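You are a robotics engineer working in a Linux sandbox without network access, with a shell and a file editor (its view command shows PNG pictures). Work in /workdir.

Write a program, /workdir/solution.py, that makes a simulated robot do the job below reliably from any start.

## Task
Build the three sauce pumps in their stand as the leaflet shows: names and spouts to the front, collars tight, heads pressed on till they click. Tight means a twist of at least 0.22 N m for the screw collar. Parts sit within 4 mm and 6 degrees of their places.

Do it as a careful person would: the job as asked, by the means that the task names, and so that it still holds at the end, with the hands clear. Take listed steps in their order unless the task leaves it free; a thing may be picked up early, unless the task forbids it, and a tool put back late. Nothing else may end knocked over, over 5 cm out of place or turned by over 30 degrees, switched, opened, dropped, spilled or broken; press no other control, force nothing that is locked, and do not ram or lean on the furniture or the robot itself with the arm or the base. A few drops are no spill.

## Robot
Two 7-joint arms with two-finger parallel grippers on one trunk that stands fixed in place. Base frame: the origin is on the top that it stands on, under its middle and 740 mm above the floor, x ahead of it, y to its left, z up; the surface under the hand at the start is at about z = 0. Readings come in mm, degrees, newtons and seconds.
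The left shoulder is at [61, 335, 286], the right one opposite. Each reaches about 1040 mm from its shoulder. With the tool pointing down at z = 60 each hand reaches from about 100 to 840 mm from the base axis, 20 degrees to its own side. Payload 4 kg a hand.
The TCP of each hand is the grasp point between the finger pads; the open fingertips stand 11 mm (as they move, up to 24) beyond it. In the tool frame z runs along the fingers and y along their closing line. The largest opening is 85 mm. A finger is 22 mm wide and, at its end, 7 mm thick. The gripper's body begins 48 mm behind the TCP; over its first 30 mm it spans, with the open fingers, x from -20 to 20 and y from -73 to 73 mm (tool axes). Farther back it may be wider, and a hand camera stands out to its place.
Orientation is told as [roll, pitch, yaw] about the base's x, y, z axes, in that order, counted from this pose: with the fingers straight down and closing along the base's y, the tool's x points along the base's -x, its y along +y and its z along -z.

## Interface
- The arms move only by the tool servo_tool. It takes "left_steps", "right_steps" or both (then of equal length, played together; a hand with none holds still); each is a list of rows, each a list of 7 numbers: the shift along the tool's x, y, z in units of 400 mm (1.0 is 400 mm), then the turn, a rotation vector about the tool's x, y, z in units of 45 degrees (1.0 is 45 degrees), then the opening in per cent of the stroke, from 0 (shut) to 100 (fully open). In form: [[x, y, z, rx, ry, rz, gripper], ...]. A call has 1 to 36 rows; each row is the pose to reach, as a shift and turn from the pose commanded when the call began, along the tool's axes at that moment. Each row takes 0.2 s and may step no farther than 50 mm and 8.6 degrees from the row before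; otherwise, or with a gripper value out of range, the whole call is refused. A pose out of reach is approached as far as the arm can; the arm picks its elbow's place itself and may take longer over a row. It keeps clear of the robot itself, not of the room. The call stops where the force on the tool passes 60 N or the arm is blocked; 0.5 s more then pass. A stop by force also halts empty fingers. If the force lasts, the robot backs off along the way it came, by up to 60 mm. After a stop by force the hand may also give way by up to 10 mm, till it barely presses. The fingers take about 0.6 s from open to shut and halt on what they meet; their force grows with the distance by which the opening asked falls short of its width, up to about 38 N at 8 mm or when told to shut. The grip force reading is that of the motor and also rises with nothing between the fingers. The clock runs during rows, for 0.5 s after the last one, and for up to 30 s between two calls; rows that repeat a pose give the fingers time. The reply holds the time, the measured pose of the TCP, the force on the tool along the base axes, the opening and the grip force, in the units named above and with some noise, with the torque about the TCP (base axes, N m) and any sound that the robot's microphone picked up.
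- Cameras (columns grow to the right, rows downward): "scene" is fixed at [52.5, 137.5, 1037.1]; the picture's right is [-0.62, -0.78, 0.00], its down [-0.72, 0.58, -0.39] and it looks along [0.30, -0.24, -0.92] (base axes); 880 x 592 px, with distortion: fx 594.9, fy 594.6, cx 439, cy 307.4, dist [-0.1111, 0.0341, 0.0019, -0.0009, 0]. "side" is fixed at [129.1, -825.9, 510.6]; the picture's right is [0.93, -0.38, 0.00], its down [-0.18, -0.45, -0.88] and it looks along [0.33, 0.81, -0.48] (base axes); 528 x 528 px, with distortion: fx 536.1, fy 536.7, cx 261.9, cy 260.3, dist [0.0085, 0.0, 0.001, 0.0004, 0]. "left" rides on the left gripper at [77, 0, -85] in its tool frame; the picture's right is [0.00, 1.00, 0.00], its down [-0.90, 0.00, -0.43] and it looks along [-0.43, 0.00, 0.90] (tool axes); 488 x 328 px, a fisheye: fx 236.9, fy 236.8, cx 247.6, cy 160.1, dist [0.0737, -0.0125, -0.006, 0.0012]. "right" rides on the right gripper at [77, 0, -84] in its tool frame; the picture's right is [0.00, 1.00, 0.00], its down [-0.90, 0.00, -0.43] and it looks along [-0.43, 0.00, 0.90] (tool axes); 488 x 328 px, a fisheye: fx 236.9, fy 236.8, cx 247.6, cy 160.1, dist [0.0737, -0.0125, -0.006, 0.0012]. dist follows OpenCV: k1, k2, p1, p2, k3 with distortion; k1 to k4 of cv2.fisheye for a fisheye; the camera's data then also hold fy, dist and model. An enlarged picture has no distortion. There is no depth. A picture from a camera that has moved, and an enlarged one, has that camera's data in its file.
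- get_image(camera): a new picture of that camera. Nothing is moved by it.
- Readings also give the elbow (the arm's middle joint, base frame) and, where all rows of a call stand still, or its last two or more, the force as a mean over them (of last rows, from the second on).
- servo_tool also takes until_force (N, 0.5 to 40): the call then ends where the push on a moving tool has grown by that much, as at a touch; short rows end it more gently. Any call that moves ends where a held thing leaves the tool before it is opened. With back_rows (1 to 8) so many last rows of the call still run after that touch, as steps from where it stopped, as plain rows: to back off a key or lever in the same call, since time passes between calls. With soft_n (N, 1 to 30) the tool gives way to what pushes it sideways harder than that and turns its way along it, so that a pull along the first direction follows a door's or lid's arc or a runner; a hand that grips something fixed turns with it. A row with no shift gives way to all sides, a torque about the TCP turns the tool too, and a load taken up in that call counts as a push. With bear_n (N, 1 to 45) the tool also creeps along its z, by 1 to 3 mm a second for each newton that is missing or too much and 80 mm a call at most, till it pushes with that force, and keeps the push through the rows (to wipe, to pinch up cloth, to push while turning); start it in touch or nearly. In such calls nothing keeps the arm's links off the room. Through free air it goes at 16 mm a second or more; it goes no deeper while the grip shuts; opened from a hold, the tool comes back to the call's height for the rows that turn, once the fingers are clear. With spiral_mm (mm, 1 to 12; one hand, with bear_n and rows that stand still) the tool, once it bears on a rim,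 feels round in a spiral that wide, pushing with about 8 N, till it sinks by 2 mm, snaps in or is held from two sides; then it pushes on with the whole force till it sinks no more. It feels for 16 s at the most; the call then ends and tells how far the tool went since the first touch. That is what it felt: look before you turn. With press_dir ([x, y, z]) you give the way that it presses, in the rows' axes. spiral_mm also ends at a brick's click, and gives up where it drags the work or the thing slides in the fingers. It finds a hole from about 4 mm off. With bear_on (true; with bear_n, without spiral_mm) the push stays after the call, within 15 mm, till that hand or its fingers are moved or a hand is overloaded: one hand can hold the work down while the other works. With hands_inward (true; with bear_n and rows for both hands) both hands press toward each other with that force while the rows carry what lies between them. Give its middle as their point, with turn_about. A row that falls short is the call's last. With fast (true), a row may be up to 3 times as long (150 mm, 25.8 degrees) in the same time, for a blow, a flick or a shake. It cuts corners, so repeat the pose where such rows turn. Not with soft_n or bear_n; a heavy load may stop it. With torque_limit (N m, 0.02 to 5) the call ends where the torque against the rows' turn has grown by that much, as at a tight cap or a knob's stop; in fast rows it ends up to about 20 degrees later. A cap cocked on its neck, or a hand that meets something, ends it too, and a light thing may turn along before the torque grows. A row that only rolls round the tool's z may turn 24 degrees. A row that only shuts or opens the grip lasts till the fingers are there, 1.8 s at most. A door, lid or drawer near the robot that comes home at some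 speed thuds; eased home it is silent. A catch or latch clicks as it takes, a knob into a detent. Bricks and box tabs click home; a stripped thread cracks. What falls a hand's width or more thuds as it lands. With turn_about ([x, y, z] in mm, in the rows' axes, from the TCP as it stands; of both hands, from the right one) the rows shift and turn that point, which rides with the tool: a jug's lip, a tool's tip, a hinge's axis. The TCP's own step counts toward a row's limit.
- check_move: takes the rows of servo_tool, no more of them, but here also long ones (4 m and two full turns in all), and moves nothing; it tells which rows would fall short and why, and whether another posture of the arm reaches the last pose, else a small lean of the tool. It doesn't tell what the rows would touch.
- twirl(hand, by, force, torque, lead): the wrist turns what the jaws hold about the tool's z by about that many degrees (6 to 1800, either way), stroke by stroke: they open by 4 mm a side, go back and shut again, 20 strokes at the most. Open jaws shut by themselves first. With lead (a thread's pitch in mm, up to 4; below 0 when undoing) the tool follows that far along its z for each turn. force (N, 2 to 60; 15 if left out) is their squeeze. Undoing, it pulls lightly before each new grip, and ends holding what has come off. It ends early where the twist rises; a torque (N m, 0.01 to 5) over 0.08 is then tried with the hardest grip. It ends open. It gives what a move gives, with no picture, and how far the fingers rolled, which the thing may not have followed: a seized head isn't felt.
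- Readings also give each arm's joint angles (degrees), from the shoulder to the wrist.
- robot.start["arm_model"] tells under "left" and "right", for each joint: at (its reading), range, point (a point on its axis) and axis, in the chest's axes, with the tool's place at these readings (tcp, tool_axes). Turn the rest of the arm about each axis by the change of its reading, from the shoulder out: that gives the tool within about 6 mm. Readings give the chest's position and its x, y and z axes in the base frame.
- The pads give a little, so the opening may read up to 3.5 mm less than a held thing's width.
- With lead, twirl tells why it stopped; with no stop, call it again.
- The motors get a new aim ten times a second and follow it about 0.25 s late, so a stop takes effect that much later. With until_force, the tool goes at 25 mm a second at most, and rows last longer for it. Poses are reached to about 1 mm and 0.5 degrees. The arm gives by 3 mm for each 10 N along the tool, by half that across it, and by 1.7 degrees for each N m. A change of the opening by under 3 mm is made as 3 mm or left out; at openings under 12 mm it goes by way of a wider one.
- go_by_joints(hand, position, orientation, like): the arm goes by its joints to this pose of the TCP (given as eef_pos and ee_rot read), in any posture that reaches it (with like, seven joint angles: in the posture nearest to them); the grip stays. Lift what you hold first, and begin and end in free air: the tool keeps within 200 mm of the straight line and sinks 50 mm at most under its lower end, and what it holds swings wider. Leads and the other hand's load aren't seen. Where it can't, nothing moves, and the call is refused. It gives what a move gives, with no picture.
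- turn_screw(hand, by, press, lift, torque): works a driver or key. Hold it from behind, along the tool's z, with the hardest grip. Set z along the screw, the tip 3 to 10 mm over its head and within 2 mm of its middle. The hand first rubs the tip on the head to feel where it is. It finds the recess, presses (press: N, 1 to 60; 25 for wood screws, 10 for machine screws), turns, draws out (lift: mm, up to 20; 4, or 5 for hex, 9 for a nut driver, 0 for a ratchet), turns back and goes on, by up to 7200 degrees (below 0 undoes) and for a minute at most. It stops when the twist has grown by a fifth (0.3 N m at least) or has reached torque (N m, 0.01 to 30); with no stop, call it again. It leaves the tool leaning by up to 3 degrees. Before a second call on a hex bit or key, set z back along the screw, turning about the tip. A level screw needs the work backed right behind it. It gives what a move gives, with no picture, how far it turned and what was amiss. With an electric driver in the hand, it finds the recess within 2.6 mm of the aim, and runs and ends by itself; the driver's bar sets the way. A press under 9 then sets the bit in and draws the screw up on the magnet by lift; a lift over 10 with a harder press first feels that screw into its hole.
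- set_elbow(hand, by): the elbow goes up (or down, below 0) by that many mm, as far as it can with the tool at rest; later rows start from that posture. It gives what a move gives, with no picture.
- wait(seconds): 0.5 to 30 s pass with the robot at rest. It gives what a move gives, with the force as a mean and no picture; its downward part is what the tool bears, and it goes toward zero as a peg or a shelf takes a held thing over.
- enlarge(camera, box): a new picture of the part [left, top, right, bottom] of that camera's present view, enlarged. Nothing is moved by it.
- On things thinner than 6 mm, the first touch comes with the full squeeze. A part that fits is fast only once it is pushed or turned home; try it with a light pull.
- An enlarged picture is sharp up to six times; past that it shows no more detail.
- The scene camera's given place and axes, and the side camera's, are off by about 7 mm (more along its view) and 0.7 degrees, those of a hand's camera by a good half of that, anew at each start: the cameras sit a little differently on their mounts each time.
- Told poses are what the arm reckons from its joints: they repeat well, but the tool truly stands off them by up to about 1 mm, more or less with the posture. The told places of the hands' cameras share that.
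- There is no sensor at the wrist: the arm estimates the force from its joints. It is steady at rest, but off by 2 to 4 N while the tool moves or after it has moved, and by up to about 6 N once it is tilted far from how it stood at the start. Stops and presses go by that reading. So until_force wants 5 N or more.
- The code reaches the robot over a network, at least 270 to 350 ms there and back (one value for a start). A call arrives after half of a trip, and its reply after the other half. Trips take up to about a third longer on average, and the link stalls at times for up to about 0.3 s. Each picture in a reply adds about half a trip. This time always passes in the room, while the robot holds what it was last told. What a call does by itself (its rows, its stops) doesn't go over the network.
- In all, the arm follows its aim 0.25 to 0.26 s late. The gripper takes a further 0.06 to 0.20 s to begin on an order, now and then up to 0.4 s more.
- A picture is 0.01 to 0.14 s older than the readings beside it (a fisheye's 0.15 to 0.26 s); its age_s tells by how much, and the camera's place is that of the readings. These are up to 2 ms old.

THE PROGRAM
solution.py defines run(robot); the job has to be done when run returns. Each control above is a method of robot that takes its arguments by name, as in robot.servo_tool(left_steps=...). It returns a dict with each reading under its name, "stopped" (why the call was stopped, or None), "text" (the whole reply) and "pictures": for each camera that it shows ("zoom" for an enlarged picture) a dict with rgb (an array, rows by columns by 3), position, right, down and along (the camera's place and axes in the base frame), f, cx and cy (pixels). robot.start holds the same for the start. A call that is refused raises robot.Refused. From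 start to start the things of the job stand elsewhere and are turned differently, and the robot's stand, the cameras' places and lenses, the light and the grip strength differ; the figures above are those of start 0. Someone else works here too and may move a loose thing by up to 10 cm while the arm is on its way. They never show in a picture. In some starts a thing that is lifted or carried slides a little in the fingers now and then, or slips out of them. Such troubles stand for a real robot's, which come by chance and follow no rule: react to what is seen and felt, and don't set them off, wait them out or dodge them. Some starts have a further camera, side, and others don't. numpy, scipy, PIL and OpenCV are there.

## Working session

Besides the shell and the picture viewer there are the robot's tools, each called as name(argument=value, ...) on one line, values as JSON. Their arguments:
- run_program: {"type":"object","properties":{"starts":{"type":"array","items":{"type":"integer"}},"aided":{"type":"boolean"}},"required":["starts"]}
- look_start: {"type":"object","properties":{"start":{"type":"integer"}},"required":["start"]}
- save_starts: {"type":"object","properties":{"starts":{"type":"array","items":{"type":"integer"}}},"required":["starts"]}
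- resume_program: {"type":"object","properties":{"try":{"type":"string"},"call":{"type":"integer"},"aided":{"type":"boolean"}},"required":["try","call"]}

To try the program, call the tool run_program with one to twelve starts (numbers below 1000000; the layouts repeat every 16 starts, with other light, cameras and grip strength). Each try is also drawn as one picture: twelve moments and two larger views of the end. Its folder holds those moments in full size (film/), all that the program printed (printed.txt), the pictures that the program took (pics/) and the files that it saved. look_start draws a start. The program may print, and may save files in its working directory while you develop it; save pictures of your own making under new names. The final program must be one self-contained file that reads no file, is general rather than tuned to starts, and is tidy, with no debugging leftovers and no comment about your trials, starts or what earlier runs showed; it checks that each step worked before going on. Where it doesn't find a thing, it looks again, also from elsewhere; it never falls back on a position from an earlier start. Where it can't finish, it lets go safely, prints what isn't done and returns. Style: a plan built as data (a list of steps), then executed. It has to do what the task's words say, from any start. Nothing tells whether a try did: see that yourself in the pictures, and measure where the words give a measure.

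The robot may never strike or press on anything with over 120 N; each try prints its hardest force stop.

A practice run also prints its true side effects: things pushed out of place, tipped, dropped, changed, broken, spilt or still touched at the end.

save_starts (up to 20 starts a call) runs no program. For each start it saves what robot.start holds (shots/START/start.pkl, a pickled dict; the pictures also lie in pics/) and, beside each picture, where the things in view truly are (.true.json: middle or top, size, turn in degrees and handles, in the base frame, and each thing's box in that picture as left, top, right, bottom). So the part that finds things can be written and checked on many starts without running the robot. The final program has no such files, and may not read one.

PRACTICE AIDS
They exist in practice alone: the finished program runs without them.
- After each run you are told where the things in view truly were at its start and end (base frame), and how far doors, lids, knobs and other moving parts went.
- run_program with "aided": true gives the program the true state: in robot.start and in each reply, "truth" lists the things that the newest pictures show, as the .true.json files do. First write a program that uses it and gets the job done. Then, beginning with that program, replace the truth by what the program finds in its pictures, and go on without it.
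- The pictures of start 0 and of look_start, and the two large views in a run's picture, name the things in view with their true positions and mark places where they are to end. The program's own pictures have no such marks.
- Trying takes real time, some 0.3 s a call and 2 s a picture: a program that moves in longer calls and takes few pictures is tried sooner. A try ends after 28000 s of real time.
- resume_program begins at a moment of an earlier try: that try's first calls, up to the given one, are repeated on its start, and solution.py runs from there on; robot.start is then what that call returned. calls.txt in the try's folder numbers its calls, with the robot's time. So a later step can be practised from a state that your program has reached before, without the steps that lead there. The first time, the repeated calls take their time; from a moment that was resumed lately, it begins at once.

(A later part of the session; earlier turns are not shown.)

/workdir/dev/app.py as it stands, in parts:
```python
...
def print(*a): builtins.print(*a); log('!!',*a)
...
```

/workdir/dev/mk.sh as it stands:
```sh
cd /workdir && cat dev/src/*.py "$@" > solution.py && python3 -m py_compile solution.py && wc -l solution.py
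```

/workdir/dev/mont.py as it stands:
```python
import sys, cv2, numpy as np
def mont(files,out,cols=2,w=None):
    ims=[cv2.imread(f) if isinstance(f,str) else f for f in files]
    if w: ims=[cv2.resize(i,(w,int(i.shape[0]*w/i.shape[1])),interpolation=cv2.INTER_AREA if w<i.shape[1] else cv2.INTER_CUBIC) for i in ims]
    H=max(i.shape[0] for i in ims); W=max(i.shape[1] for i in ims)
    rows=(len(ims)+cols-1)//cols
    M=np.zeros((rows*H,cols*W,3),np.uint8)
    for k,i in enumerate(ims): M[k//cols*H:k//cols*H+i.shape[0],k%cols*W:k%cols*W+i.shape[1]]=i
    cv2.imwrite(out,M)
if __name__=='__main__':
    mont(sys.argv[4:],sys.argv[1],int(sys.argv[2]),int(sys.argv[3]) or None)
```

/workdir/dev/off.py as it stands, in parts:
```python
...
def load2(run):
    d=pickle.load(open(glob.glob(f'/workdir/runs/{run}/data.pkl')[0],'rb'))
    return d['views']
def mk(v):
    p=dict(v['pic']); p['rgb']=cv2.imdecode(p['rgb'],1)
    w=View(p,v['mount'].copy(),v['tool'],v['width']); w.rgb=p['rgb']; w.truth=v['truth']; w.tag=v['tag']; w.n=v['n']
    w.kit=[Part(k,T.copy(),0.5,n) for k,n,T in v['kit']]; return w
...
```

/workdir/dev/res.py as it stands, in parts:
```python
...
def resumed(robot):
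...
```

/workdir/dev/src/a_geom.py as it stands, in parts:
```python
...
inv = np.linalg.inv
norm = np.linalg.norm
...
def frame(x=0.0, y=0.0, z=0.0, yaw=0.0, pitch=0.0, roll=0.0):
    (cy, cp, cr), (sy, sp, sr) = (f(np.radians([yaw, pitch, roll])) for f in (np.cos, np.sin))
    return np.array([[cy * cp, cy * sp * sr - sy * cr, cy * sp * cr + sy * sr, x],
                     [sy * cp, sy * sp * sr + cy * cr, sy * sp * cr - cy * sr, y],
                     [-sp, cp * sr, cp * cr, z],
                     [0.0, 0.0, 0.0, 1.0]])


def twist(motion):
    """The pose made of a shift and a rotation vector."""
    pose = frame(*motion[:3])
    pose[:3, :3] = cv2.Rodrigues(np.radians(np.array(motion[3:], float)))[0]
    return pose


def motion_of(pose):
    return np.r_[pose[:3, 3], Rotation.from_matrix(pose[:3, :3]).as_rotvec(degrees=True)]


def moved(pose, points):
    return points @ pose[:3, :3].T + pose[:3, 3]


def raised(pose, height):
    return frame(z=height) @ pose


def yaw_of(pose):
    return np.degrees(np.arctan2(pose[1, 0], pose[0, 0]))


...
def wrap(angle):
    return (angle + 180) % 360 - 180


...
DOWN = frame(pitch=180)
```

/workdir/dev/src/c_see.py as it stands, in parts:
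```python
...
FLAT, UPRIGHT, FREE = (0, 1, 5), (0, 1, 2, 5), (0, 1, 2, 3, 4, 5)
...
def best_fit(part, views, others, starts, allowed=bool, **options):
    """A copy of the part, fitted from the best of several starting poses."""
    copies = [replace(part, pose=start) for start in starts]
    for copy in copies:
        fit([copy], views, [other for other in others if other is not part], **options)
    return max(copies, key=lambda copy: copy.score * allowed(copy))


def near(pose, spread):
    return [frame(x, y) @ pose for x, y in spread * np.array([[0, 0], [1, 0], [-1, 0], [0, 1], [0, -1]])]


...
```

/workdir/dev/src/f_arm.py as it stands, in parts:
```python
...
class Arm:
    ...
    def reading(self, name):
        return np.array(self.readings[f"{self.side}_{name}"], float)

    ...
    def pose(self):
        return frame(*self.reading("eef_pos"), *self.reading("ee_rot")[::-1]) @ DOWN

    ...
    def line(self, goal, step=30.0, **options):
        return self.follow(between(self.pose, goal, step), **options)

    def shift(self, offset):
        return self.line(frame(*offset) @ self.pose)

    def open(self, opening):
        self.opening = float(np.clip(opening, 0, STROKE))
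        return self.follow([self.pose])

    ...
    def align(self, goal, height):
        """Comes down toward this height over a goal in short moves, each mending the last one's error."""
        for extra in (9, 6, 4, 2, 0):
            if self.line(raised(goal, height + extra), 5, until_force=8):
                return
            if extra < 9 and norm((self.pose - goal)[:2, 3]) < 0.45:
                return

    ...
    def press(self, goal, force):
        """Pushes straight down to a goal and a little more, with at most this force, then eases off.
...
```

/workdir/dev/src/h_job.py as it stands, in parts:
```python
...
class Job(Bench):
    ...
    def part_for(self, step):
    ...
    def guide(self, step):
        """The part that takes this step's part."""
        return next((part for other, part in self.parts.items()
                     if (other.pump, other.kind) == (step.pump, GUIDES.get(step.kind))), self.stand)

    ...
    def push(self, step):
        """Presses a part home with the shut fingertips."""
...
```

View /workdir/dev/o.png

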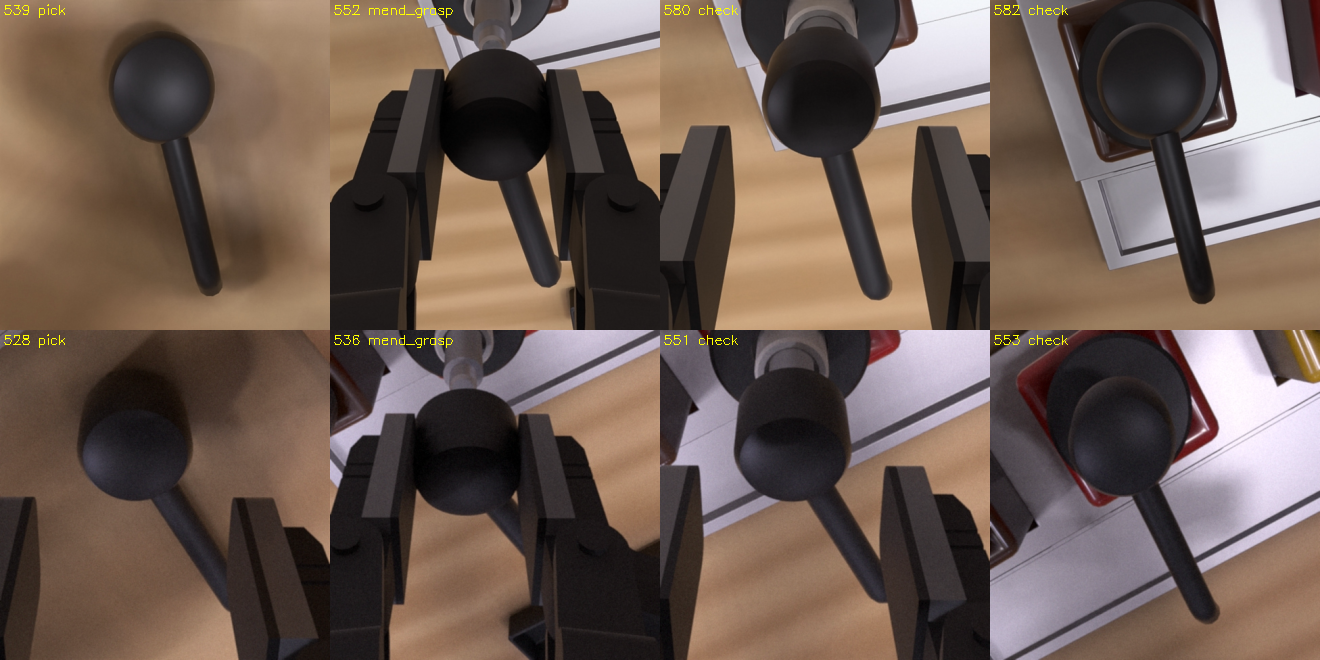

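```bash
cd /workdir; cat dev/res.py; cat dev/x2.py | head -40; sed -n 575,584p runs/022_start101/calls.txt | cut -c1-150; grep -h "refit check 2 .* head" runs/0[12]*/log.txt | grep -o "tilt [0-9]* z .*" | sort | uniq -c; awk '/STEP steak head/,/STEP chili head/' runs/022_start100/log.txt | grep -v picture | tail -48 | cut -c1-170
```

```text
"""python dev/res.py RUN STEP [experiment.py]: builds solution.py so that it carries on from that step of that run."""
import sys,re,pickle,base64,subprocess
sys.path.insert(0,'dev')
from off import *
run,title=sys.argv[1:3]
L=open(f'runs/{run}/log.txt').read()
i=L.index('==== STEP '+title)
calls=re.findall(r'^   #(\d+) ([lr]) ',L[:i],re.M); n=int(calls[-1][0])
vs=load2(run); v=[v for v in vs if v['n']>n+1][0]
first=[v for v in vs if not v['tag'].startswith('survey')][0]
mounts={s:[u for u in vs if u['side']==s][-1]['mount'] for s in ('left','right')}
for s in mounts: mounts[s]=twist(eval(re.search(r'mount %s (.*)'%s,L)[1]))
state=dict(kit=v['kit'],first=first['kit'],mounts=mounts,title=title)
open('dev/state.py','w').write('STATE=%r\n'%base64.b64encode(pickle.dumps(state))+'''
import base64
def resumed(robot):
    st=pickle.loads(base64.b64decode(STATE))
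    robot.start['pictures']={s:robot.get_image(camera=s)['pictures'][s] for s in ('left','right')}
    job=Job(robot); JOB[0]=job
    job.kit=[Part(k,T,0.5,n) for k,n,T in st['kit']]
    job.worktop=np.vstack([Part(k,T).cloud(100) for k,n,T in st['first']])
    for a in job.arms: a.mount[:]=st['mounts'][a.side]; a.opening=min(a.width,STROKE)
    k=[str(s) for s in PLAN].index(st['title'])
    for s in PLAN[:k]:
        seat=job.stand.pose@frame(*s.place)
        job.parts[s]=min((p for p in job.kit if p.name==s.name),key=lambda p:norm((p.pose-seat)[:3,3])); job.fast.add(s); job.named.add(job.parts[s])
    return job,PLAN[k:]
def _run(robot):
    job,todo=resumed(robot)
    job.survey=job.make_room=lambda:None
    globals()['Job']=lambda robot:job; globals()['PLAN']=todo
    _first(robot)
''')
subprocess.run('cat dev/log.py dev/state.py %s > dev/app.py; sh dev/mk.sh dev/app.py'%' '.join(sys.argv[3:]),shell=True)
print('resume',run,'call',n)
def _run(robot):
    job,todo=resumed(robot); step=todo[0]; part=job.part_for(step); seat=job.seat
    def truth():
        t=[t for t in robot.get_image(camera='right')['truth'] if t['name']=='drip pan']
        return t and (moved(inv(seat(step)),np.array(t[0]['centre'])-[0,0,9]),t[0]['tilt'],t[0]['foot_top_z'],t[0]['yaw'])
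    feel=Arm.feel_round
    for off,spiral in (((0,0),1),((0,4),1),((0,-4.5),1),((3.5,0),1),((-3.5,0),1),((0,0,0,1.8),1),((0,4.5),0),((-4,0),0),((0,0),0)):
        try:
            job.tried=[]; job.seat=seat
            if part.score==0: job.seek(part)
            way=job.handy_way(part,lambda p:alike('pan',seat(step)))
            job.pick(part,way)
            job.seat=lambda s:seat(s)@frame(*off)
            Arm.feel_round=feel if spiral else (lambda a:None)
            job.set_in(step,way.arm,inv(seat(step))@way.goal)
            job.seat=seat; z=way.arm.pose[2,3]; part.pose=way.goal
            try: job.check(step)
            finally: print('OFF',off,spiral,'z %.1f'%z,truth(),np.array(job.misfit(step)))
        except Setback as s: print(s)
575 1476.3 s servo_tool
576 1477.3 s servo_tool
577 1478.9 s servo_tool
578 1480.2 s servo_tool
579 1481.8 s servo_tool
580 1482.2 s enlarge
581 1484.3 s servo_tool
582 1484.7 s enlarge
583 1487.9 s servo_tool
584 1488.3 s enlarge
      3 tilt 0 z [0.0, 21.0]
      3 tilt 0 z [130.0, 151.0]
     27 tilt 0 z [130.0, 152.0]
      1 tilt 0 z [131.0, 152.0]
      3 tilt 1 z [129.0, 152.0]
     15 tilt 1 z [130.0, 152.0]
      1 tilt 1 z [130.0, 153.0]
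      1 tilt 2 z [130.0, 152.0]
      1 tilt 4 z [127.0, 153.0]
      1 tilt 77 z [79.0, 157.0]
  refit set_in 1 True plunger [413.9  39.   89.8] yaw -127.2 lean 0.0 sc 0.62
   #504 l set_in servo 3  t 1184 [397.6  31.1 189.4] [ -0.1 -45.   22.9] F [ 0.4  0.8 -0.6] w 25.6 q [ 69  30  -1 111  56  59  48] 
  inhand False head [414.2  38.  161.4] yaw 172.8 lean 0.1 sc 0.48
   #506 l set_in/align servo 3 {'until_force': 8} t 1186 [397.3  31.6 177.1] [  0.  -45.   22.9] F [ 1.3  1.  -0.1] w 25.6 q [ 70  31  -1 112  57  58  45] 
   #507 l set_in/align servo 1 {'until_force': 8} t 1188 [396.9  33.4 173.7] [ -0.1 -45.   22.4] F [1.3 0.7 0.1] w 25.6 q [ 70  31  -1 113  58  57  45] 
   #508 l set_in/align servo 1 {'until_force': 8} t 1189 [397.2  31.4 172.4] [ -0.1 -45.   22.9] F [ 1.6 -0.4  0.1] w 25.6 q [ 71  32   1 112  57  57  45] 
   #509 l set_in/align servo 1 {'until_force': 8} t 1190 [397.4  31.6 170.2] [ -0.1 -45.   22.9] F [ 1.3 -0.6  0. ] w 25.6 q [ 71  32   1 112  57  56  45] 
   #510 l set_in/lower servo 6 {'until_force': 7} t 1191 [397.8  32.2 165.2] [ -0.2 -45.3  23. ] F [ 2.3 -0.3  0.2] w 25.6 q [ 71  32   1 113  58  56  43] stopped in row 
  -> 7.200000000000017
   #511 l set_in/press servo 1  t 1192 [398.   31.9 165.3] [  0.3 -45.1  22.7] F [1.2 0.5 3.8] w 25.6 q [ 71  33   1 112  58  56  44] 
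   #512 l set_in/press servo 1  t 1194 [397.8  32.  165.1] [  0.  -45.5  22.9] F [ 1.7 -0.1  9. ] w 25.6 q [ 71  33   1 112  58  56  44] 
   #513 l set_in/press servo 1  t 1194 [397.8  31.8 164.8] [ -0.1 -45.7  23.1] F [ 1.4  0.  12.8] w 25.6 q [ 71  33   1 112  58  56  43] 
   #514 l set_in/press servo 1  t 1196 [397.7  31.8 164.5] [ -0.3 -46.   23.3] F [ 2.8  0.  15.9] w 25.6 q [ 72  33   1 112  59  56  42] 
   #515 l set_in/press servo 1  t 1197 [397.7  31.8 164. ] [ -0.4 -46.2  23.3] F [ 2.  -0.7 21.1] w 25.6 q [ 72  33   1 113  59  56  42] 
   #516 l set_in/press servo 1  t 1198 [397.3  31.5 163.3] [ -0.7 -46.5  23.5] F [ 1.4 -0.3 26. ] w 25.6 q [ 72  33   1 113  59  56  41] 
   #517 l set_in/press servo 2  t 1199 [397.9  31.5 164. ] [  0.5 -45.1  22.6] F [ 0.8 -0.1  2.1] w 25.6 q [ 71  33   0 112  58  56  44] 
  -> (np.float64(5.30000000000004), False)
   #518 l set_in/press servo 1  t 1200 [397.7  31.4 163.9] [  0.3 -45.3  22.8] F [1.5 0.4 5.5] w 25.6 q [ 71  33   1 112  58  56  44] 
   #519 l set_in/press servo 1  t 1201 [397.7  31.5 163.8] [  0.1 -45.4  22.9] F [-0.1 -0.1  9.6] w 25.6 q [ 71  33   1 112  58  56  44] 
   #520 l set_in/press servo 1  t 1202 [397.6  31.4 163.6] [ -0.1 -45.8  23.1] F [ 0.4  0.2 14.7] w 25.6 q [ 71  33   1 112  58  56  43] 
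   #521 l set_in/press servo 1  t 1203 [397.5  31.5 163.5] [ -0.4 -46.   23.2] F [ 0.5 -0.7 18.7] w 25.6 q [ 71  33   1 113  59  56  42] 
   #522 l set_in/press servo 1  t 1204 [397.4  31.5 163.2] [ -0.5 -46.3  23.4] F [-0.3 -0.3 24.4] w 25.6 q [ 72  33   1 113  59  56  42] 
   #523 l set_in/press servo 1  t 1205 [397.5  31.4 161.1] [ -0.6 -46.3  23.5] F [ 1.8 -0.2 25.1] w 26.0 q [ 72  34   1 113  59  56  41] 
   #524 l set_in/press servo 1  t 1206 [398.1  31.7 157.8] [ -0.6 -46.1  23.4] F [ 2.1 -0.6 25.2] w 26.0 q [ 72  34   1 113  60  56  41] 
         ['heard: snap']
   #525 l set_in/press servo 1  t 1207 [397.7  31.3 157.7] [ -0.6 -46.4  23.5] F [ 1.9  0.6 30.9] w 26.0 q [ 72  34   1 113  60  56  41] 
   #526 l set_in/press servo 1  t 1208 [398.   31.5 157.6] [ -0.7 -46.5  23.6] F [ 0.9  0.2 35.1] w 26.0 q [ 72  34   1 113  60  56  40] 
   #527 l set_in/press servo 3  t 1210 [398.4  31.4 158.2] [  0.4 -45.   22.6] F [0.7 0.3 3.1] w 26.0 q [ 70  33   0 112  58  56  43] 
  -> (np.float64(-0.39999999999997726), True)
   #528 l set_in servo 1  t 1211 [397.9  31.1 156.9] [  0.4 -45.   22.6] F [ 0.3 -0.2  0.2] w 35.2 q [ 71  34   0 112  58  56  43] 
   #529 l check servo 8  t 1214 [414.1  38.9 191.2] [-0.1  0.  22.6] F [ 0.7  0.  -0.2] w 35.2 q [ 27  28 -19  94  10  60 109] 
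   #531 l check/peek servo 3  t 1216 [468.8  62.9 210.8] [-0.1  0.  22.7] F [ 0.5 -0.7  0.3] w 35.2 q [ 22  30 -17  86   9  65 116] 
  refit check 2 True head [416.6  39.9 130.7] yaw 179.7 lean 3.5 sc 0.54
  setback it sits 3 mm aside, 1 mm high and 8 degrees off
!! steak head: it sits 3 mm aside, 1 mm high and 8 degrees off
   #533 l  servo 4  t 1220 [413.8  38.9 187.3] [ 0.  -0.1 -0.1] F [-0.2  0.3  0.8] w 38.4 q [ 24  29 -24  94  13  60 129] 
   #534 l align servo 5 {'until_force': 8} t 1222 [413.7  39.4 165.1] [ 0.  -0.2 -0.6] F [-0.8 -0.9 -0.4] w 38.4 q [ 24  31 -24  96  14  56 128] 
   #535 l align servo 1 {'until_force': 8} t 1223 [414.1  38.5 163.5] [ 0.   0.3 -0.1] F [-0.2  0.2 -0.5] w 38.4 q [ 24  31 -24  96  14  56 128] 
   #536 l align servo 1 {'until_force': 8} t 1224 [413.9  38.9 161.1] [ 0.  -0.2 -0.7] F [ 0.4 -0.2 -0.5] w 38.4 q [ 24  31 -23  96  15  55 128] 
   #537 l  servo 1  t 1225 [414.1  38.8 161.1] [ 0.  -0.2 -0.7] F [ 0.4 -0.2 -0.3] w 26.0 q [ 24  31 -23  96  15  55 128] 
   #538 l  servo 1  t 1226 [414.6  38.7 160.9] [-0.1 -0.1 -7.1] F [1.2 0.2 6.7] w 26.0 q [ 22  32 -25  96  16  56 134] 
   #539 l  servo 1  t 1228 [414.5  39.1 160.9] [-0.2 -0.2 -7.3] F [ 2.  -0.4 -0.2] w 35.2 q [ 22  32 -25  96  16  55 134] 
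   #540 l check servo 6  t 1230 [413.5  39.2 186.7] [ 0.5  0.2 23.1] F [ 0.3 -1.1  0. ] w 35.2 q [ 27  29 -19  94  10  60 108] 
   #541 l check servo 1  t 1231 [413.3  38.5 191.5] [-0.1 -0.2 22.5] F [ 0.1 -1.3 -0.6] w 35.2 q [ 26  28 -19  94  10  60 109] 
   #543 l check/peek servo 3  t 1233 [469.4  62.7 210.4] [ 0.   0.4 22.9] F [ 1.5 -0.6  0.4] w 35.2 q [ 21  31 -19  85  10  66 116] 
  refit check 2 True head [414.1  40.  130.7] yaw 173.4 lean 3.5 sc 0.54
  misfit [1.  0.7 3.5]
==== STEP chili head real 1992
```

```bash
cd /workdir; cat > dev/x4.py <<'E'
def _run(robot):
    job,todo=resumed(robot); step=todo[0]; arm=job.arms[0]
    head=job.part_for(step); plunger=job.guide(step); plunger.pose[:2,3]=469.7,113.7
    def truth(tag):
        T=robot.get_image(camera='scene')['truth']+robot.get_image(camera='left')['truth']
        out=[]
        for n in ('pump head','pump plunger','pump barrel','steak crock'):
            c=[t for t in T if t['name']==n and abs(t['centre'][1]-113)<12]
            if c: out.append('%s %s tilt %s z %s yaw %s'%(n[-7:],c[0]['centre'],c[0]['tilt'],c[0]['foot_top_z'],c[0]['yaw']))
        print(tag,' | '.join(out))
    seat=job.seat(step); arm.opening=0
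    tool=seat@frame(z=27,yaw=-15)@DOWN
    truth('held')
    print(arm.press(tool,45)); truth('pressed'); arm.open(35); truth('released')
    head.pose=seat
    job.push(step); truth('pushed')
    def tilt(a,down=0):
        tool=seat@frame(z=27)@DOWN; arm.opening=38
        arm.line(raised(tool,35)); arm.align(tool,0); arm.open(0)
        pivot=seat@frame(z=3)
        arm.line(raised(pivot@frame(pitch=a)@inv(pivot)@tool,-down),2); truth('tilting %s'%a); print(arm.reading('contact_force'),arm.reading('ft_torque'))
        arm.open(38); arm.shift([0,0,35]); truth('tilted %s'%a)
    tilt(0); tilt(6); tilt(-6); tilt(10,2); tilt(-12); job.push(step); truth('pushed')
E
python dev/res.py 022_start101 'steak head' dev/x4.py
```

```text
1879 solution.py
resume 022_start101 call 536
```

resume_program(try="022_start101", call=565, aided=true)

```text
start 101: the program ran to its end; ended at 1587 s after 110 calls; force stops 0; side effects: none; picture: runs/023_start101/film.png
truly, at the start (base frame, mm): pump stand middle [448.0, 25.0, 13.0], turned -87.0 degrees; steak crock middle [235.0, 305.0, 39.0], turned 170.0 degrees; pump barrel middle [642.0, -322.0, 45.0], turned 108.0 degrees; pump plunger middle [336.0, -158.0, 30.0], turned -91.0 degrees; chili crock middle [492.0, 307.0, 39.0], turned 67.0 degrees; pump barrel middle [308.0, 26.0, 45.0], turned 59.0 degrees; pump plunger middle [402.0, -159.0, 30.0], turned -91.0 degrees; mustard crock middle [665.0, 267.0, 39.0], turned -140.0 degrees; pump barrel middle [528.0, -286.0, 45.0], turned -122.0 degrees; pump plunger middle [468.0, -160.0, 30.0], turned -91.0 degrees; drip pan middle [150.0, -4.0, 9.0], turned 88.0 degrees; screw collar middle [400.0, 338.0, 9.0], turned -69.0 degrees; pump head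 middle [219.0, -229.0, 11.0], turned -47.0 degrees; screw collar middle [260.0, 176.0, 9.0], turned -65.0 degrees; pump head middle [316.0, -88.0, 11.0], turned -62.0 degrees; screw collar middle [429.0, 227.0, 9.0], turned -91.0 degrees
truly, at the end (base frame, mm): pump stand middle [448.0, 25.0, 13.0], turned -87.0 degrees; steak crock middle [470.0, 114.0, 47.0], turned -87.0 degrees; pump barrel middle [479.0, -62.0, 63.0], turned -127.0 degrees; pump plunger middle [479.0, -62.0, 114.0], turned -42.0 degrees; chili crock middle [474.0, 27.0, 47.0], turned -86.0 degrees; pump barrel middle [470.0, 114.0, 63.0], turned 112.0 degrees; pump plunger middle [474.0, 27.0, 114.0], turned -43.0 degrees; mustard crock middle [478.0, -61.0, 47.0], turned -86.0 degrees; pump barrel middle [474.0, 28.0, 63.0], turned -59.0 degrees; pump plunger middle [471.0, 114.0, 113.0], turned -27.0 degrees; drip pan middle [150.0, -4.0, 9.0], turned 88.0 degrees; screw collar middle [478.0, -61.0, 84.0], turned 158.0 degrees; pump head middle [219.0, -229.0, 11.0], turned -47.0 degrees; screw collar middle [474.0, 27.0, 84.0], turned -70.0 degrees; pump head middle [447.0, 112.0, 141.0], turned -87.0 degrees; screw collar middle [470.0, 114.0, 84.0], turned 82.0 degrees
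.0, 113.0, 141.0] tilt 2 z [129.0, 152.0] yaw -88.0 | plunger [471.0, 114.0, 114.0] tilt 2 z [88.0, 139.0] yaw -27.0 |  barrel [470.0, 115.0, 63.0] tilt 0 z [18.0, 108.0] yaw 112.0 | k crock [470.0, 115.0, 47.0] tilt 0 z [8.0, 86.0] yaw -87.0
[-1.6 -1.   1.5] [ 0.1 -0.   0.1]
tilted 6 mp head [447.0, 113.0, 141.0] tilt 2 z [129.0, 152.0] yaw -88.0 | plunger [471.0, 114.0, 113.0] tilt 1 z [88.0, 139.0] yaw -27.0 |  barrel [470.0, 114.0, 63.0] tilt 0 z [18.0, 108.0] yaw 112.0 | k crock [470.0, 114.0, 47.0] tilt 0 z [8.0, 86.0] yaw -87.0
tilting -6 mp head [449.0, 112.0, 143.0] tilt 5 z [130.0, 157.0] yaw -88.0 | plunger [471.0, 114.0, 114.0] tilt 2 z [88.0, 139.0] yaw -27.0 |  barrel [470.0, 114.0, 63.0] tilt 0 z [18.0, 108.0] yaw 112.0 | k crock [470.0, 114.0, 47.0] tilt 0 z [8.0, 86.0] yaw -87.0
[-1.8 -0.3  3.4] [ 0.2 -0.2 -0. ]
tilted -6 mp head [448.0, 112.0, 143.0] tilt 4 z [130.0, 157.0] yaw -88.0 | plunger [471.0, 114.0, 113.0] tilt 2 z [88.0, 139.0] yaw -27.0 |  barrel [470.0, 114.0, 63.0] tilt 0 z [18.0, 108.0] yaw 111.0 | k crock [470.0, 114.0, 47.0] tilt 0 z [8.0, 86.0] yaw -87.0
tilting 10 mp head [445.0, 112.0, 139.0] tilt 4 z [126.0, 153.0] yaw -87.0 | plunger [470.0, 114.0, 113.0] tilt 1 z [88.0, 139.0] yaw -27.0 |  barrel [470.0, 114.0, 63.0] tilt 0 z [18.0, 108.0] yaw 112.0 | k crock [470.0, 114.0, 47.0] tilt 0 z [8.0, 86.0] yaw -87.0
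[ 0.4 -0.2  3.5] [ 0.1  0.2 -0.1]
tilted 10 mp head [445.0, 112.0, 140.0] tilt 4 z [126.0, 153.0] yaw -87.0 | plunger [470.0, 114.0, 113.0] tilt 1 z [88.0, 139.0] yaw -27.0 |  barrel [470.0, 114.0, 63.0] tilt 0 z [18.0, 108.0] yaw 112.0 | k crock [470.0, 114.0, 47.0] tilt 0 z [8.0, 86.0] yaw -87.0
tilting -12 mp head [448.0, 112.0, 143.0] tilt 4 z [130.0, 156.0] yaw -87.0 | plunger [471.0, 114.0, 113.0] tilt 2 z [88.0, 139.0] yaw -27.0 |  barrel [470.0, 114.0, 63.0] tilt 0 z [18.0, 108.0] yaw 112.0 | k crock [470.0, 114.0, 47.0] tilt 0 z [8.0, 86.0] yaw -87.0
[ 0.1 -1.8 10.1] [ 0.4 -0.2 -0.1]
tilted -12 mp head [448.0, 112.0, 143.0] tilt 4 z [130.0, 156.0] yaw -87.0 | plunger [471.0, 114.0, 113.0] tilt 2 z [88.0, 139.0] yaw -27.0 |  barrel [470.0, 114.0, 63.0] tilt 0 z [18.0, 108.0] yaw 112.0 | k crock [470.0, 114.0, 47.0] tilt 0 z [8.0, 86.0] yaw -87.0
pushed mp head [447.0, 112.0, 141.0] tilt 0 z [130.0, 152.0] yaw -87.0 | plunger [471.0, 114.0, 113.0] tilt 1 z [88.0, 139.0] yaw -27.0 |  barrel [470.0, 114.0, 63.0] tilt 0 z [18.0, 108.0] yaw 112.0 | k crock [470.0, 114.0, 47.0] tilt 0 z [8.0, 86.0] yaw -87.0
```

```bash
cd /workdir; cut -c1-150 runs/023_start101/printed.txt; grep -E "push|heard" runs/023_start101/log.txt | tail -32 | cut -c1-140
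```

```text
held mp head [446.0, 113.0, 147.0] tilt 0 z [137.0, 158.0] yaw -87.0 | plunger [469.0, 115.0, 113.0] tilt 0 z [88.0, 138.0] yaw -27.0 |  barrel [469.0
(np.float64(-1.5), True)
pressed mp head [448.0, 112.0, 144.0] tilt 6 z [129.0, 159.0] yaw -88.0 | plunger [470.0, 114.0, 113.0] tilt 2 z [88.0, 139.0] yaw -27.0 |  barrel [46
released mp head [448.0, 112.0, 144.0] tilt 6 z [129.0, 158.0] yaw -88.0 | plunger [470.0, 114.0, 113.0] tilt 2 z [88.0, 139.0] yaw -27.0 |  barrel [4
pushed mp head [448.0, 112.0, 143.0] tilt 5 z [129.0, 157.0] yaw -88.0 | plunger [471.0, 114.0, 113.0] tilt 2 z [88.0, 139.0] yaw -27.0 |  barrel [470
tilting 0 mp head [448.0, 113.0, 143.0] tilt 5 z [129.0, 157.0] yaw -88.0 | plunger [471.0, 114.0, 113.0] tilt 2 z [88.0, 139.0] yaw -27.0 |  barrel [
[-1.7 -1.   9.3] [ 0.3 -0.1 -0. ]
tilted 0 mp head [448.0, 113.0, 143.0] tilt 5 z [130.0, 157.0] yaw -88.0 | plunger [470.0, 114.0, 113.0] tilt 2 z [88.0, 139.0] yaw -27.0 |  barrel [4
tilting 6 mp head [448.0, 113.0, 141.0] tilt 2 z [129.0, 152.0] yaw -88.0 | plunger [471.0, 114.0, 114.0] tilt 2 z [88.0, 139.0] yaw -27.0 |  barrel [
[-1.6 -1.   1.5] [ 0.1 -0.   0.1]
tilted 6 mp head [447.0, 113.0, 141.0] tilt 2 z [129.0, 152.0] yaw -88.0 | plunger [471.0, 114.0, 113.0] tilt 1 z [88.0, 139.0] yaw -27.0 |  barrel [4
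tilting -6 mp head [449.0, 112.0, 143.0] tilt 5 z [130.0, 157.0] yaw -88.0 | plunger [471.0, 114.0, 114.0] tilt 2 z [88.0, 139.0] yaw -27.0 |  barrel 
[-1.8 -0.3  3.4] [ 0.2 -0.2 -0. ]
tilted -6 mp head [448.0, 112.0, 143.0] tilt 4 z [130.0, 157.0] yaw -88.0 | plunger [471.0, 114.0, 113.0] tilt 2 z [88.0, 139.0] yaw -27.0 |  barrel [
tilting 10 mp head [445.0, 112.0, 139.0] tilt 4 z [126.0, 153.0] yaw -87.0 | plunger [470.0, 114.0, 113.0] tilt 1 z [88.0, 139.0] yaw -27.0 |  barrel 
[ 0.4 -0.2  3.5] [ 0.1  0.2 -0.1]
tilted 10 mp head [445.0, 112.0, 140.0] tilt 4 z [126.0, 153.0] yaw -87.0 | plunger [470.0, 114.0, 113.0] tilt 1 z [88.0, 139.0] yaw -27.0 |  barrel [
tilting -12 mp head [448.0, 112.0, 143.0] tilt 4 z [130.0, 156.0] yaw -87.0 | plunger [471.0, 114.0, 113.0] tilt 2 z [88.0, 139.0] yaw -27.0 |  barrel
[ 0.1 -1.8 10.1] [ 0.4 -0.2 -0.1]
tilted -12 mp head [448.0, 112.0, 143.0] tilt 4 z [130.0, 156.0] yaw -87.0 | plunger [471.0, 114.0, 113.0] tilt 2 z [88.0, 139.0] yaw -27.0 |  barrel 
pushed mp head [447.0, 112.0, 141.0] tilt 0 z [130.0, 152.0] yaw -87.0 | plunger [471.0, 114.0, 113.0] tilt 1 z [88.0, 139.0] yaw -27.0 |  barrel [470
         ['heard: snap']
   #14 l push servo 3  t 1487 [469.7 113.2 200.1] [  0.    0.  167.6] F [ 0.1 -0.7 -1.5] w 35.6 q [ 34  27   9  93  -4  61 -11] 
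   #15 l push servo 1  t 1489 [469.9 113.4 200.1] [  0.    0.  167.6] F [-1.1 -0.7 -1.5] w 0.0 q [ 34  27   9  93  -4  61 -11] 
   #16 l push/align servo 1 {'until_force': 8} t 1490 [469.2 114.7 195.6] [  0.   -0.1 167.6] F [ 0.4 -1.6 -0.6] w 0.0 q [ 34  27   9  93  -
   #17 l push/align servo 1 {'until_force': 8} t 1491 [469.7 112.7 192.4] [  0.    0.  167.6] F [ 0.9 -1.1  0.5] w 0.0 q [ 34  27   9  93  -
   #18 l push/align servo 1 {'until_force': 8} t 1492 [470.3 113.9 190.5] [  0.    0.  167.6] F [-0.4 -1.3  1. ] w 0.0 q [ 34  27   9  94  -
   #19 l push/align servo 1 {'until_force': 8} t 1494 [470.3 113.9 188.6] [  0.    0.  167.6] F [-0.4 -1.1  0.4] w 0.0 q [ 34  27   9  94  -
   #20 l push/align servo 1 {'until_force': 8} t 1495 [469.1 113.2 186.6] [  0.    0.  167.6] F [-0.3 -1.4 -1. ] w 0.0 q [ 34  27   9  94  -
   #21 l push/lower servo 5 {'until_force': 7} t 1497 [469.3 113.9 176.4] [  0.    0.  167.6] F [-0.6 -1.2 -0.2] w 0.0 q [ 34  28   9  95  -
   #22 l push/press servo 1  t 1498 [469.4 113.9 176.3] [  0.    0.  167.6] F [-1.  -1.   2.8] w 0.0 q [ 34  28   8  95  -5  57 -11] 
   #23 l push/press servo 1  t 1499 [469.7 113.7 176.3] [  0.    0.1 167.6] F [-2.1 -0.4  8.4] w 0.0 q [ 33  28   8  95  -5  57 -11] 
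   #24 l push/press servo 1  t 1500 [470.3 113.3 176.2] [  0.    0.1 167.6] F [-3.2  0.1 11.8] w 0.0 q [ 33  28   8  95  -5  57 -11] 
   #25 l push/press servo 1  t 1501 [470.8 113.1 176.5] [ -0.1   0.  167.6] F [-0.2 -0.9 -0.6] w 0.0 q [ 33  28   8  95  -5  57 -11] 
   #26 l push servo 1  t 1502 [470.7 113.4 201. ] [  0.    0.1 167.6] F [-0.6 -0.6 -2.4] w 0.0 q [ 34  27   9  92  -4  61 -11] 
!! pushed mp head [448.0, 112.0, 143.0] tilt 5 z [129.0, 157.0] yaw -88.0 | plunger [471.0, 114.0, 113.0] tilt 2 z [88.0, 139.0] yaw -27.0 |
   #69 l push servo 3  t 1574 [468.6 113.3 200.1] [  -0.1    0.3 -177.2] F [-0.2 -1.3 -1. ] w 38.4 q [ 35  26  11  93  -5  61 -26] 
   #70 l push servo 1  t 1576 [468.8 113.3 200. ] [  -0.1    0.2 -177.2] F [-0.2 -1.1 -1. ] w 0.0 q [ 35  26  11  93  -5  61 -26] 
   #71 l push/align servo 1 {'until_force': 8} t 1577 [469.8 114.  195.7] [  -0.1    0.2 -177.2] F [ 0.9 -1.5 -0.4] w 0.0 q [ 35  27  11  93
   #72 l push/align servo 1 {'until_force': 8} t 1578 [469.9 113.4 192.9] [   0.2   -0.5 -177.7] F [ 1.  -0.8 -0.3] w 0.0 q [ 34  27  10  93
   #73 l push/lower servo 7 {'until_force': 7} t 1580 [470.  113.9 176.1] [   0.     0.2 -177.4] F [-1.3 -1.5 -1. ] w 0.0 q [ 35  28  10  95
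   #74 l push/press servo 1  t 1581 [470.2 113.8 176. ] [   0.     0.3 -177.4] F [-1.7 -1.2  2.2] w 0.0 q [ 35  28  10  95  -6  57 -25] 
   #75 l push/press servo 1  t 1582 [469.9 113.8 175.9] [   0.1    0.4 -177.4] F [-2.1 -1.   7.2] w 0.0 q [ 35  28  10  95  -6  57 -25] 
   #76 l push/press servo 1  t 1584 [469.7 113.7 175.3] [   0.1    0.3 -177.4] F [-3.6 -0.9 10.8] w 0.0 q [ 35  28  10  95  -6  57 -25] 
   #77 l push/press servo 1  t 1584 [469.5 113.7 175.4] [   0.     0.2 -177.4] F [-1.6 -1.6 -0.1] w 0.0 q [ 35  28  10  95  -6  57 -25] 
   #78 l push servo 1  t 1586 [469.7 113.6 200.7] [   0.1    0.4 -177.4] F [-0.4 -0.7 -1.6] w 0.0 q [ 35  26  11  93  -5  61 -26] 
!! pushed mp head [447.0, 112.0, 141.0] tilt 0 z [130.0, 152.0] yaw -87.0 | plunger [471.0, 114.0, 113.0] tilt 1 z [88.0, 139.0] yaw -27.0 |
```

```bash
cd /workdir/dev; cat > t54.py <<'E'
from off import *
import sys
for run in sys.argv[1:]:
    vs=load2(run)
    for i,v in enumerate(vs[:-1]):
        if v['tag'].endswith('check') and vs[i+1]['tag'].endswith('check') and (i==0 or not vs[i-1]['tag'].endswith('check')):
            ws=[mk(v),mk(vs[i+1])]; kit=ws[0].kit
            hs=[p for p in kit if p.kind=='head' and p.pose[2,3]>120 and norm(p.pose[:2,3]-v['tool'][:2,3])<10]
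            if not hs: continue
            h=hs[0]; ts=[t for t in (v['truth'] or []) if t['name']=='pump head' and norm(np.array(t['centre'])-moved(h.pose,np.array([24,0,10.])))<10]
            flat=best_fit(h,ws,kit,near(h.pose,3))
            tipped=[flat.pose @ frame(z=4) @ twist([0,0,0,*turn[:2,3],0]) @ frame(z=-4) for turn in near(frame(),4)]
            a=best_fit(h,ws,kit,tipped,freedom=FREE,reaches=(2.5,1.5,1,1,1))
            m=motion_of(inv(frame(*a.pose[:3,3],yaw=yaw_of(a.pose)))@a.pose)
            print(run,i,'flat %.2f free %.2f'%(flat.score,a.score),'roll %.1f pitch %.1f z %.1f dyaw %.1f'%(m[3],m[4],a.pose[2,3],wrap(yaw_of(a.pose)-yaw_of(kit[0].pose))),(ts[0]['tilt'],ts[0]['foot_top_z']) if ts else '',flush=True)
E
export OMP_NUM_THREADS=1; (python t54.py $(cd ../runs; ls -d 020_* 021_start65 021_start64) > o1.txt &  python t54.py $(cd ../runs; ls -d 022_* 019_* 018_* 2>/dev/null) > o2.txt; wait); cat o1.txt o2.txt
```

```text
020_start82 140 flat 0.72 free 0.74 roll -0.0 pitch 0.8 z 130.4 dyaw 0.3 (1, [130.0, 152.0])
020_start82 146 flat 0.68 free 0.70 roll 0.5 pitch 0.6 z 131.1 dyaw 0.8 (0, [130.0, 152.0])
020_start82 152 flat 0.64 free 0.65 roll -0.6 pitch 0.5 z 130.7 dyaw -0.3 
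020_start85 129 flat 0.17 free 0.18 roll -0.5 pitch -0.4 z 131.1 dyaw -2.9 
020_start86 136 flat 0.64 free 0.68 roll -0.4 pitch 0.6 z 131.2 dyaw 1.0 (0, [130.0, 152.0])
020_start86 142 flat 0.65 free 0.67 roll -0.1 pitch 0.8 z 131.0 dyaw -4.8 
020_start86 148 flat 0.67 free 0.69 roll -0.2 pitch 0.7 z 130.9 dyaw 0.2 (0, [130.0, 152.0])
020_start91 138 flat 0.75 free 0.76 roll 0.1 pitch 0.4 z 130.3 dyaw -0.4 (0, [130.0, 152.0])
020_start91 144 flat 0.62 free 0.66 roll -0.7 pitch 3.6 z 130.1 dyaw -0.3 
020_start91 150 flat 0.70 free 0.71 roll -0.1 pitch 0.6 z 131.0 dyaw -0.2 (0, [130.0, 152.0])
020_start92 142 flat 0.66 free 0.69 roll 0.4 pitch 1.6 z 130.9 dyaw -2.3 (1, [129.0, 152.0])
020_start92 148 flat 0.69 free 0.70 roll 0.9 pitch -0.8 z 131.0 dyaw -0.2 
020_start92 154 flat 0.67 free 0.68 roll -0.0 pitch 0.8 z 130.0 dyaw 0.5 (0, [130.0, 152.0])
020_start93 144 flat 0.63 free 0.65 roll -0.3 pitch 0.2 z 130.7 dyaw 0.2 (0, [130.0, 151.0])
020_start93 150 flat 0.64 free 0.65 roll -0.8 pitch 0.4 z 129.7 dyaw -0.4 
020_start93 156 flat 0.67 free 0.68 roll -0.8 pitch 0.6 z 130.2 dyaw -0.6 (0, [130.0, 152.0])
020_start95 129 flat 0.65 free 0.69 roll -0.1 pitch 0.6 z 131.3 dyaw 1.0 (1, [130.0, 152.0])
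020_start95 135 flat 0.60 free 0.65 roll -0.7 pitch 0.3 z 131.5 dyaw 0.1 
020_start95 141 flat 0.61 free 0.65 roll 0.1 pitch 0.9 z 131.3 dyaw 0.8 (1, [130.0, 152.0])
021_start64 185 flat 0.71 free 0.71 roll 0.7 pitch -0.5 z 130.7 dyaw 0.7 (1, [130.0, 152.0])
021_start64 199 flat 0.70 free 0.70 roll -0.9 pitch -0.2 z 129.8 dyaw -0.5 (0, [130.0, 152.0])
021_start65 233 flat 0.66 free 0.67 roll 0.3 pitch 0.1 z 130.7 dyaw -1.3 (0, [130.0, 152.0])
021_start65 256 flat 0.66 free 0.65 roll 0.7 pitch 0.2 z 130.3 dyaw -0.3 (0, [130.0, 152.0])
022_start100 137 flat 0.40 free 0.42 roll -0.7 pitch 3.0 z 130.7 dyaw 0.5 
022_start100 145 flat 0.56 free 0.58 roll -0.6 pitch 0.4 z 131.0 dyaw -0.2 
022_start100 151 flat 0.61 free 0.63 roll -0.1 pitch 0.0 z 129.7 dyaw -0.0 
022_start101 161 flat 0.59 free 0.72 roll -1.6 pitch -5.0 z 131.4 dyaw -0.1 
022_start102 130 flat 0.59 free 0.61 roll -0.3 pitch 1.0 z 130.8 dyaw 0.3 
022_start102 136 flat 0.56 free 0.59 roll -1.6 pitch -1.1 z 131.3 dyaw 0.5 
022_start102 142 flat 0.58 free 0.61 roll -0.3 pitch 0.1 z 131.0 dyaw 1.0 
022_start103 128 flat 0.62 free 0.63 roll 0.6 pitch 0.4 z 130.9 dyaw -0.4 
022_start103 134 flat 0.59 free 0.60 roll -0.8 pitch 0.5 z 131.4 dyaw 0.6 
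022_start103 140 flat 0.60 free 0.60 roll -0.5 pitch 0.1 z 131.0 dyaw -0.3 
022_start104 160 flat 0.65 free 0.72 roll 0.4 pitch -0.8 z 131.3 dyaw -0.5 
022_start104 166 flat 0.67 free 0.71 roll -0.3 pitch 0.4 z 131.2 dyaw 0.5 
022_start104 172 flat 0.66 free 0.69 roll -0.7 pitch 0.1 z 130.9 dyaw -0.2 
022_start105 128 flat 0.71 free 0.72 roll 0.7 pitch 0.2 z 131.3 dyaw -0.9 
022_start105 134 flat 0.73 free 0.73 roll -0.5 pitch 0.3 z 130.6 dyaw -0.3 
022_start105 140 flat 0.67 free 0.73 roll -0.5 pitch -1.0 z 130.9 dyaw -0.3 
022_start106 139 flat 0.62 free 0.62 roll -0.5 pitch -0.0 z 130.6 dyaw 1.0 
022_start106 145 flat 0.46 free 0.59 roll 2.2 pitch 5.8 z 131.1 dyaw -3.3 
022_start107 129 flat 0.62 free 0.65 roll 0.4 pitch 0.7 z 131.3 dyaw -0.5 
022_start107 135 flat 0.63 free 0.64 roll -1.0 pitch -0.4 z 131.3 dyaw -0.7 
022_start107 141 flat 0.73 free 0.73 roll 0.1 pitch -0.1 z 130.4 dyaw -0.2 
```

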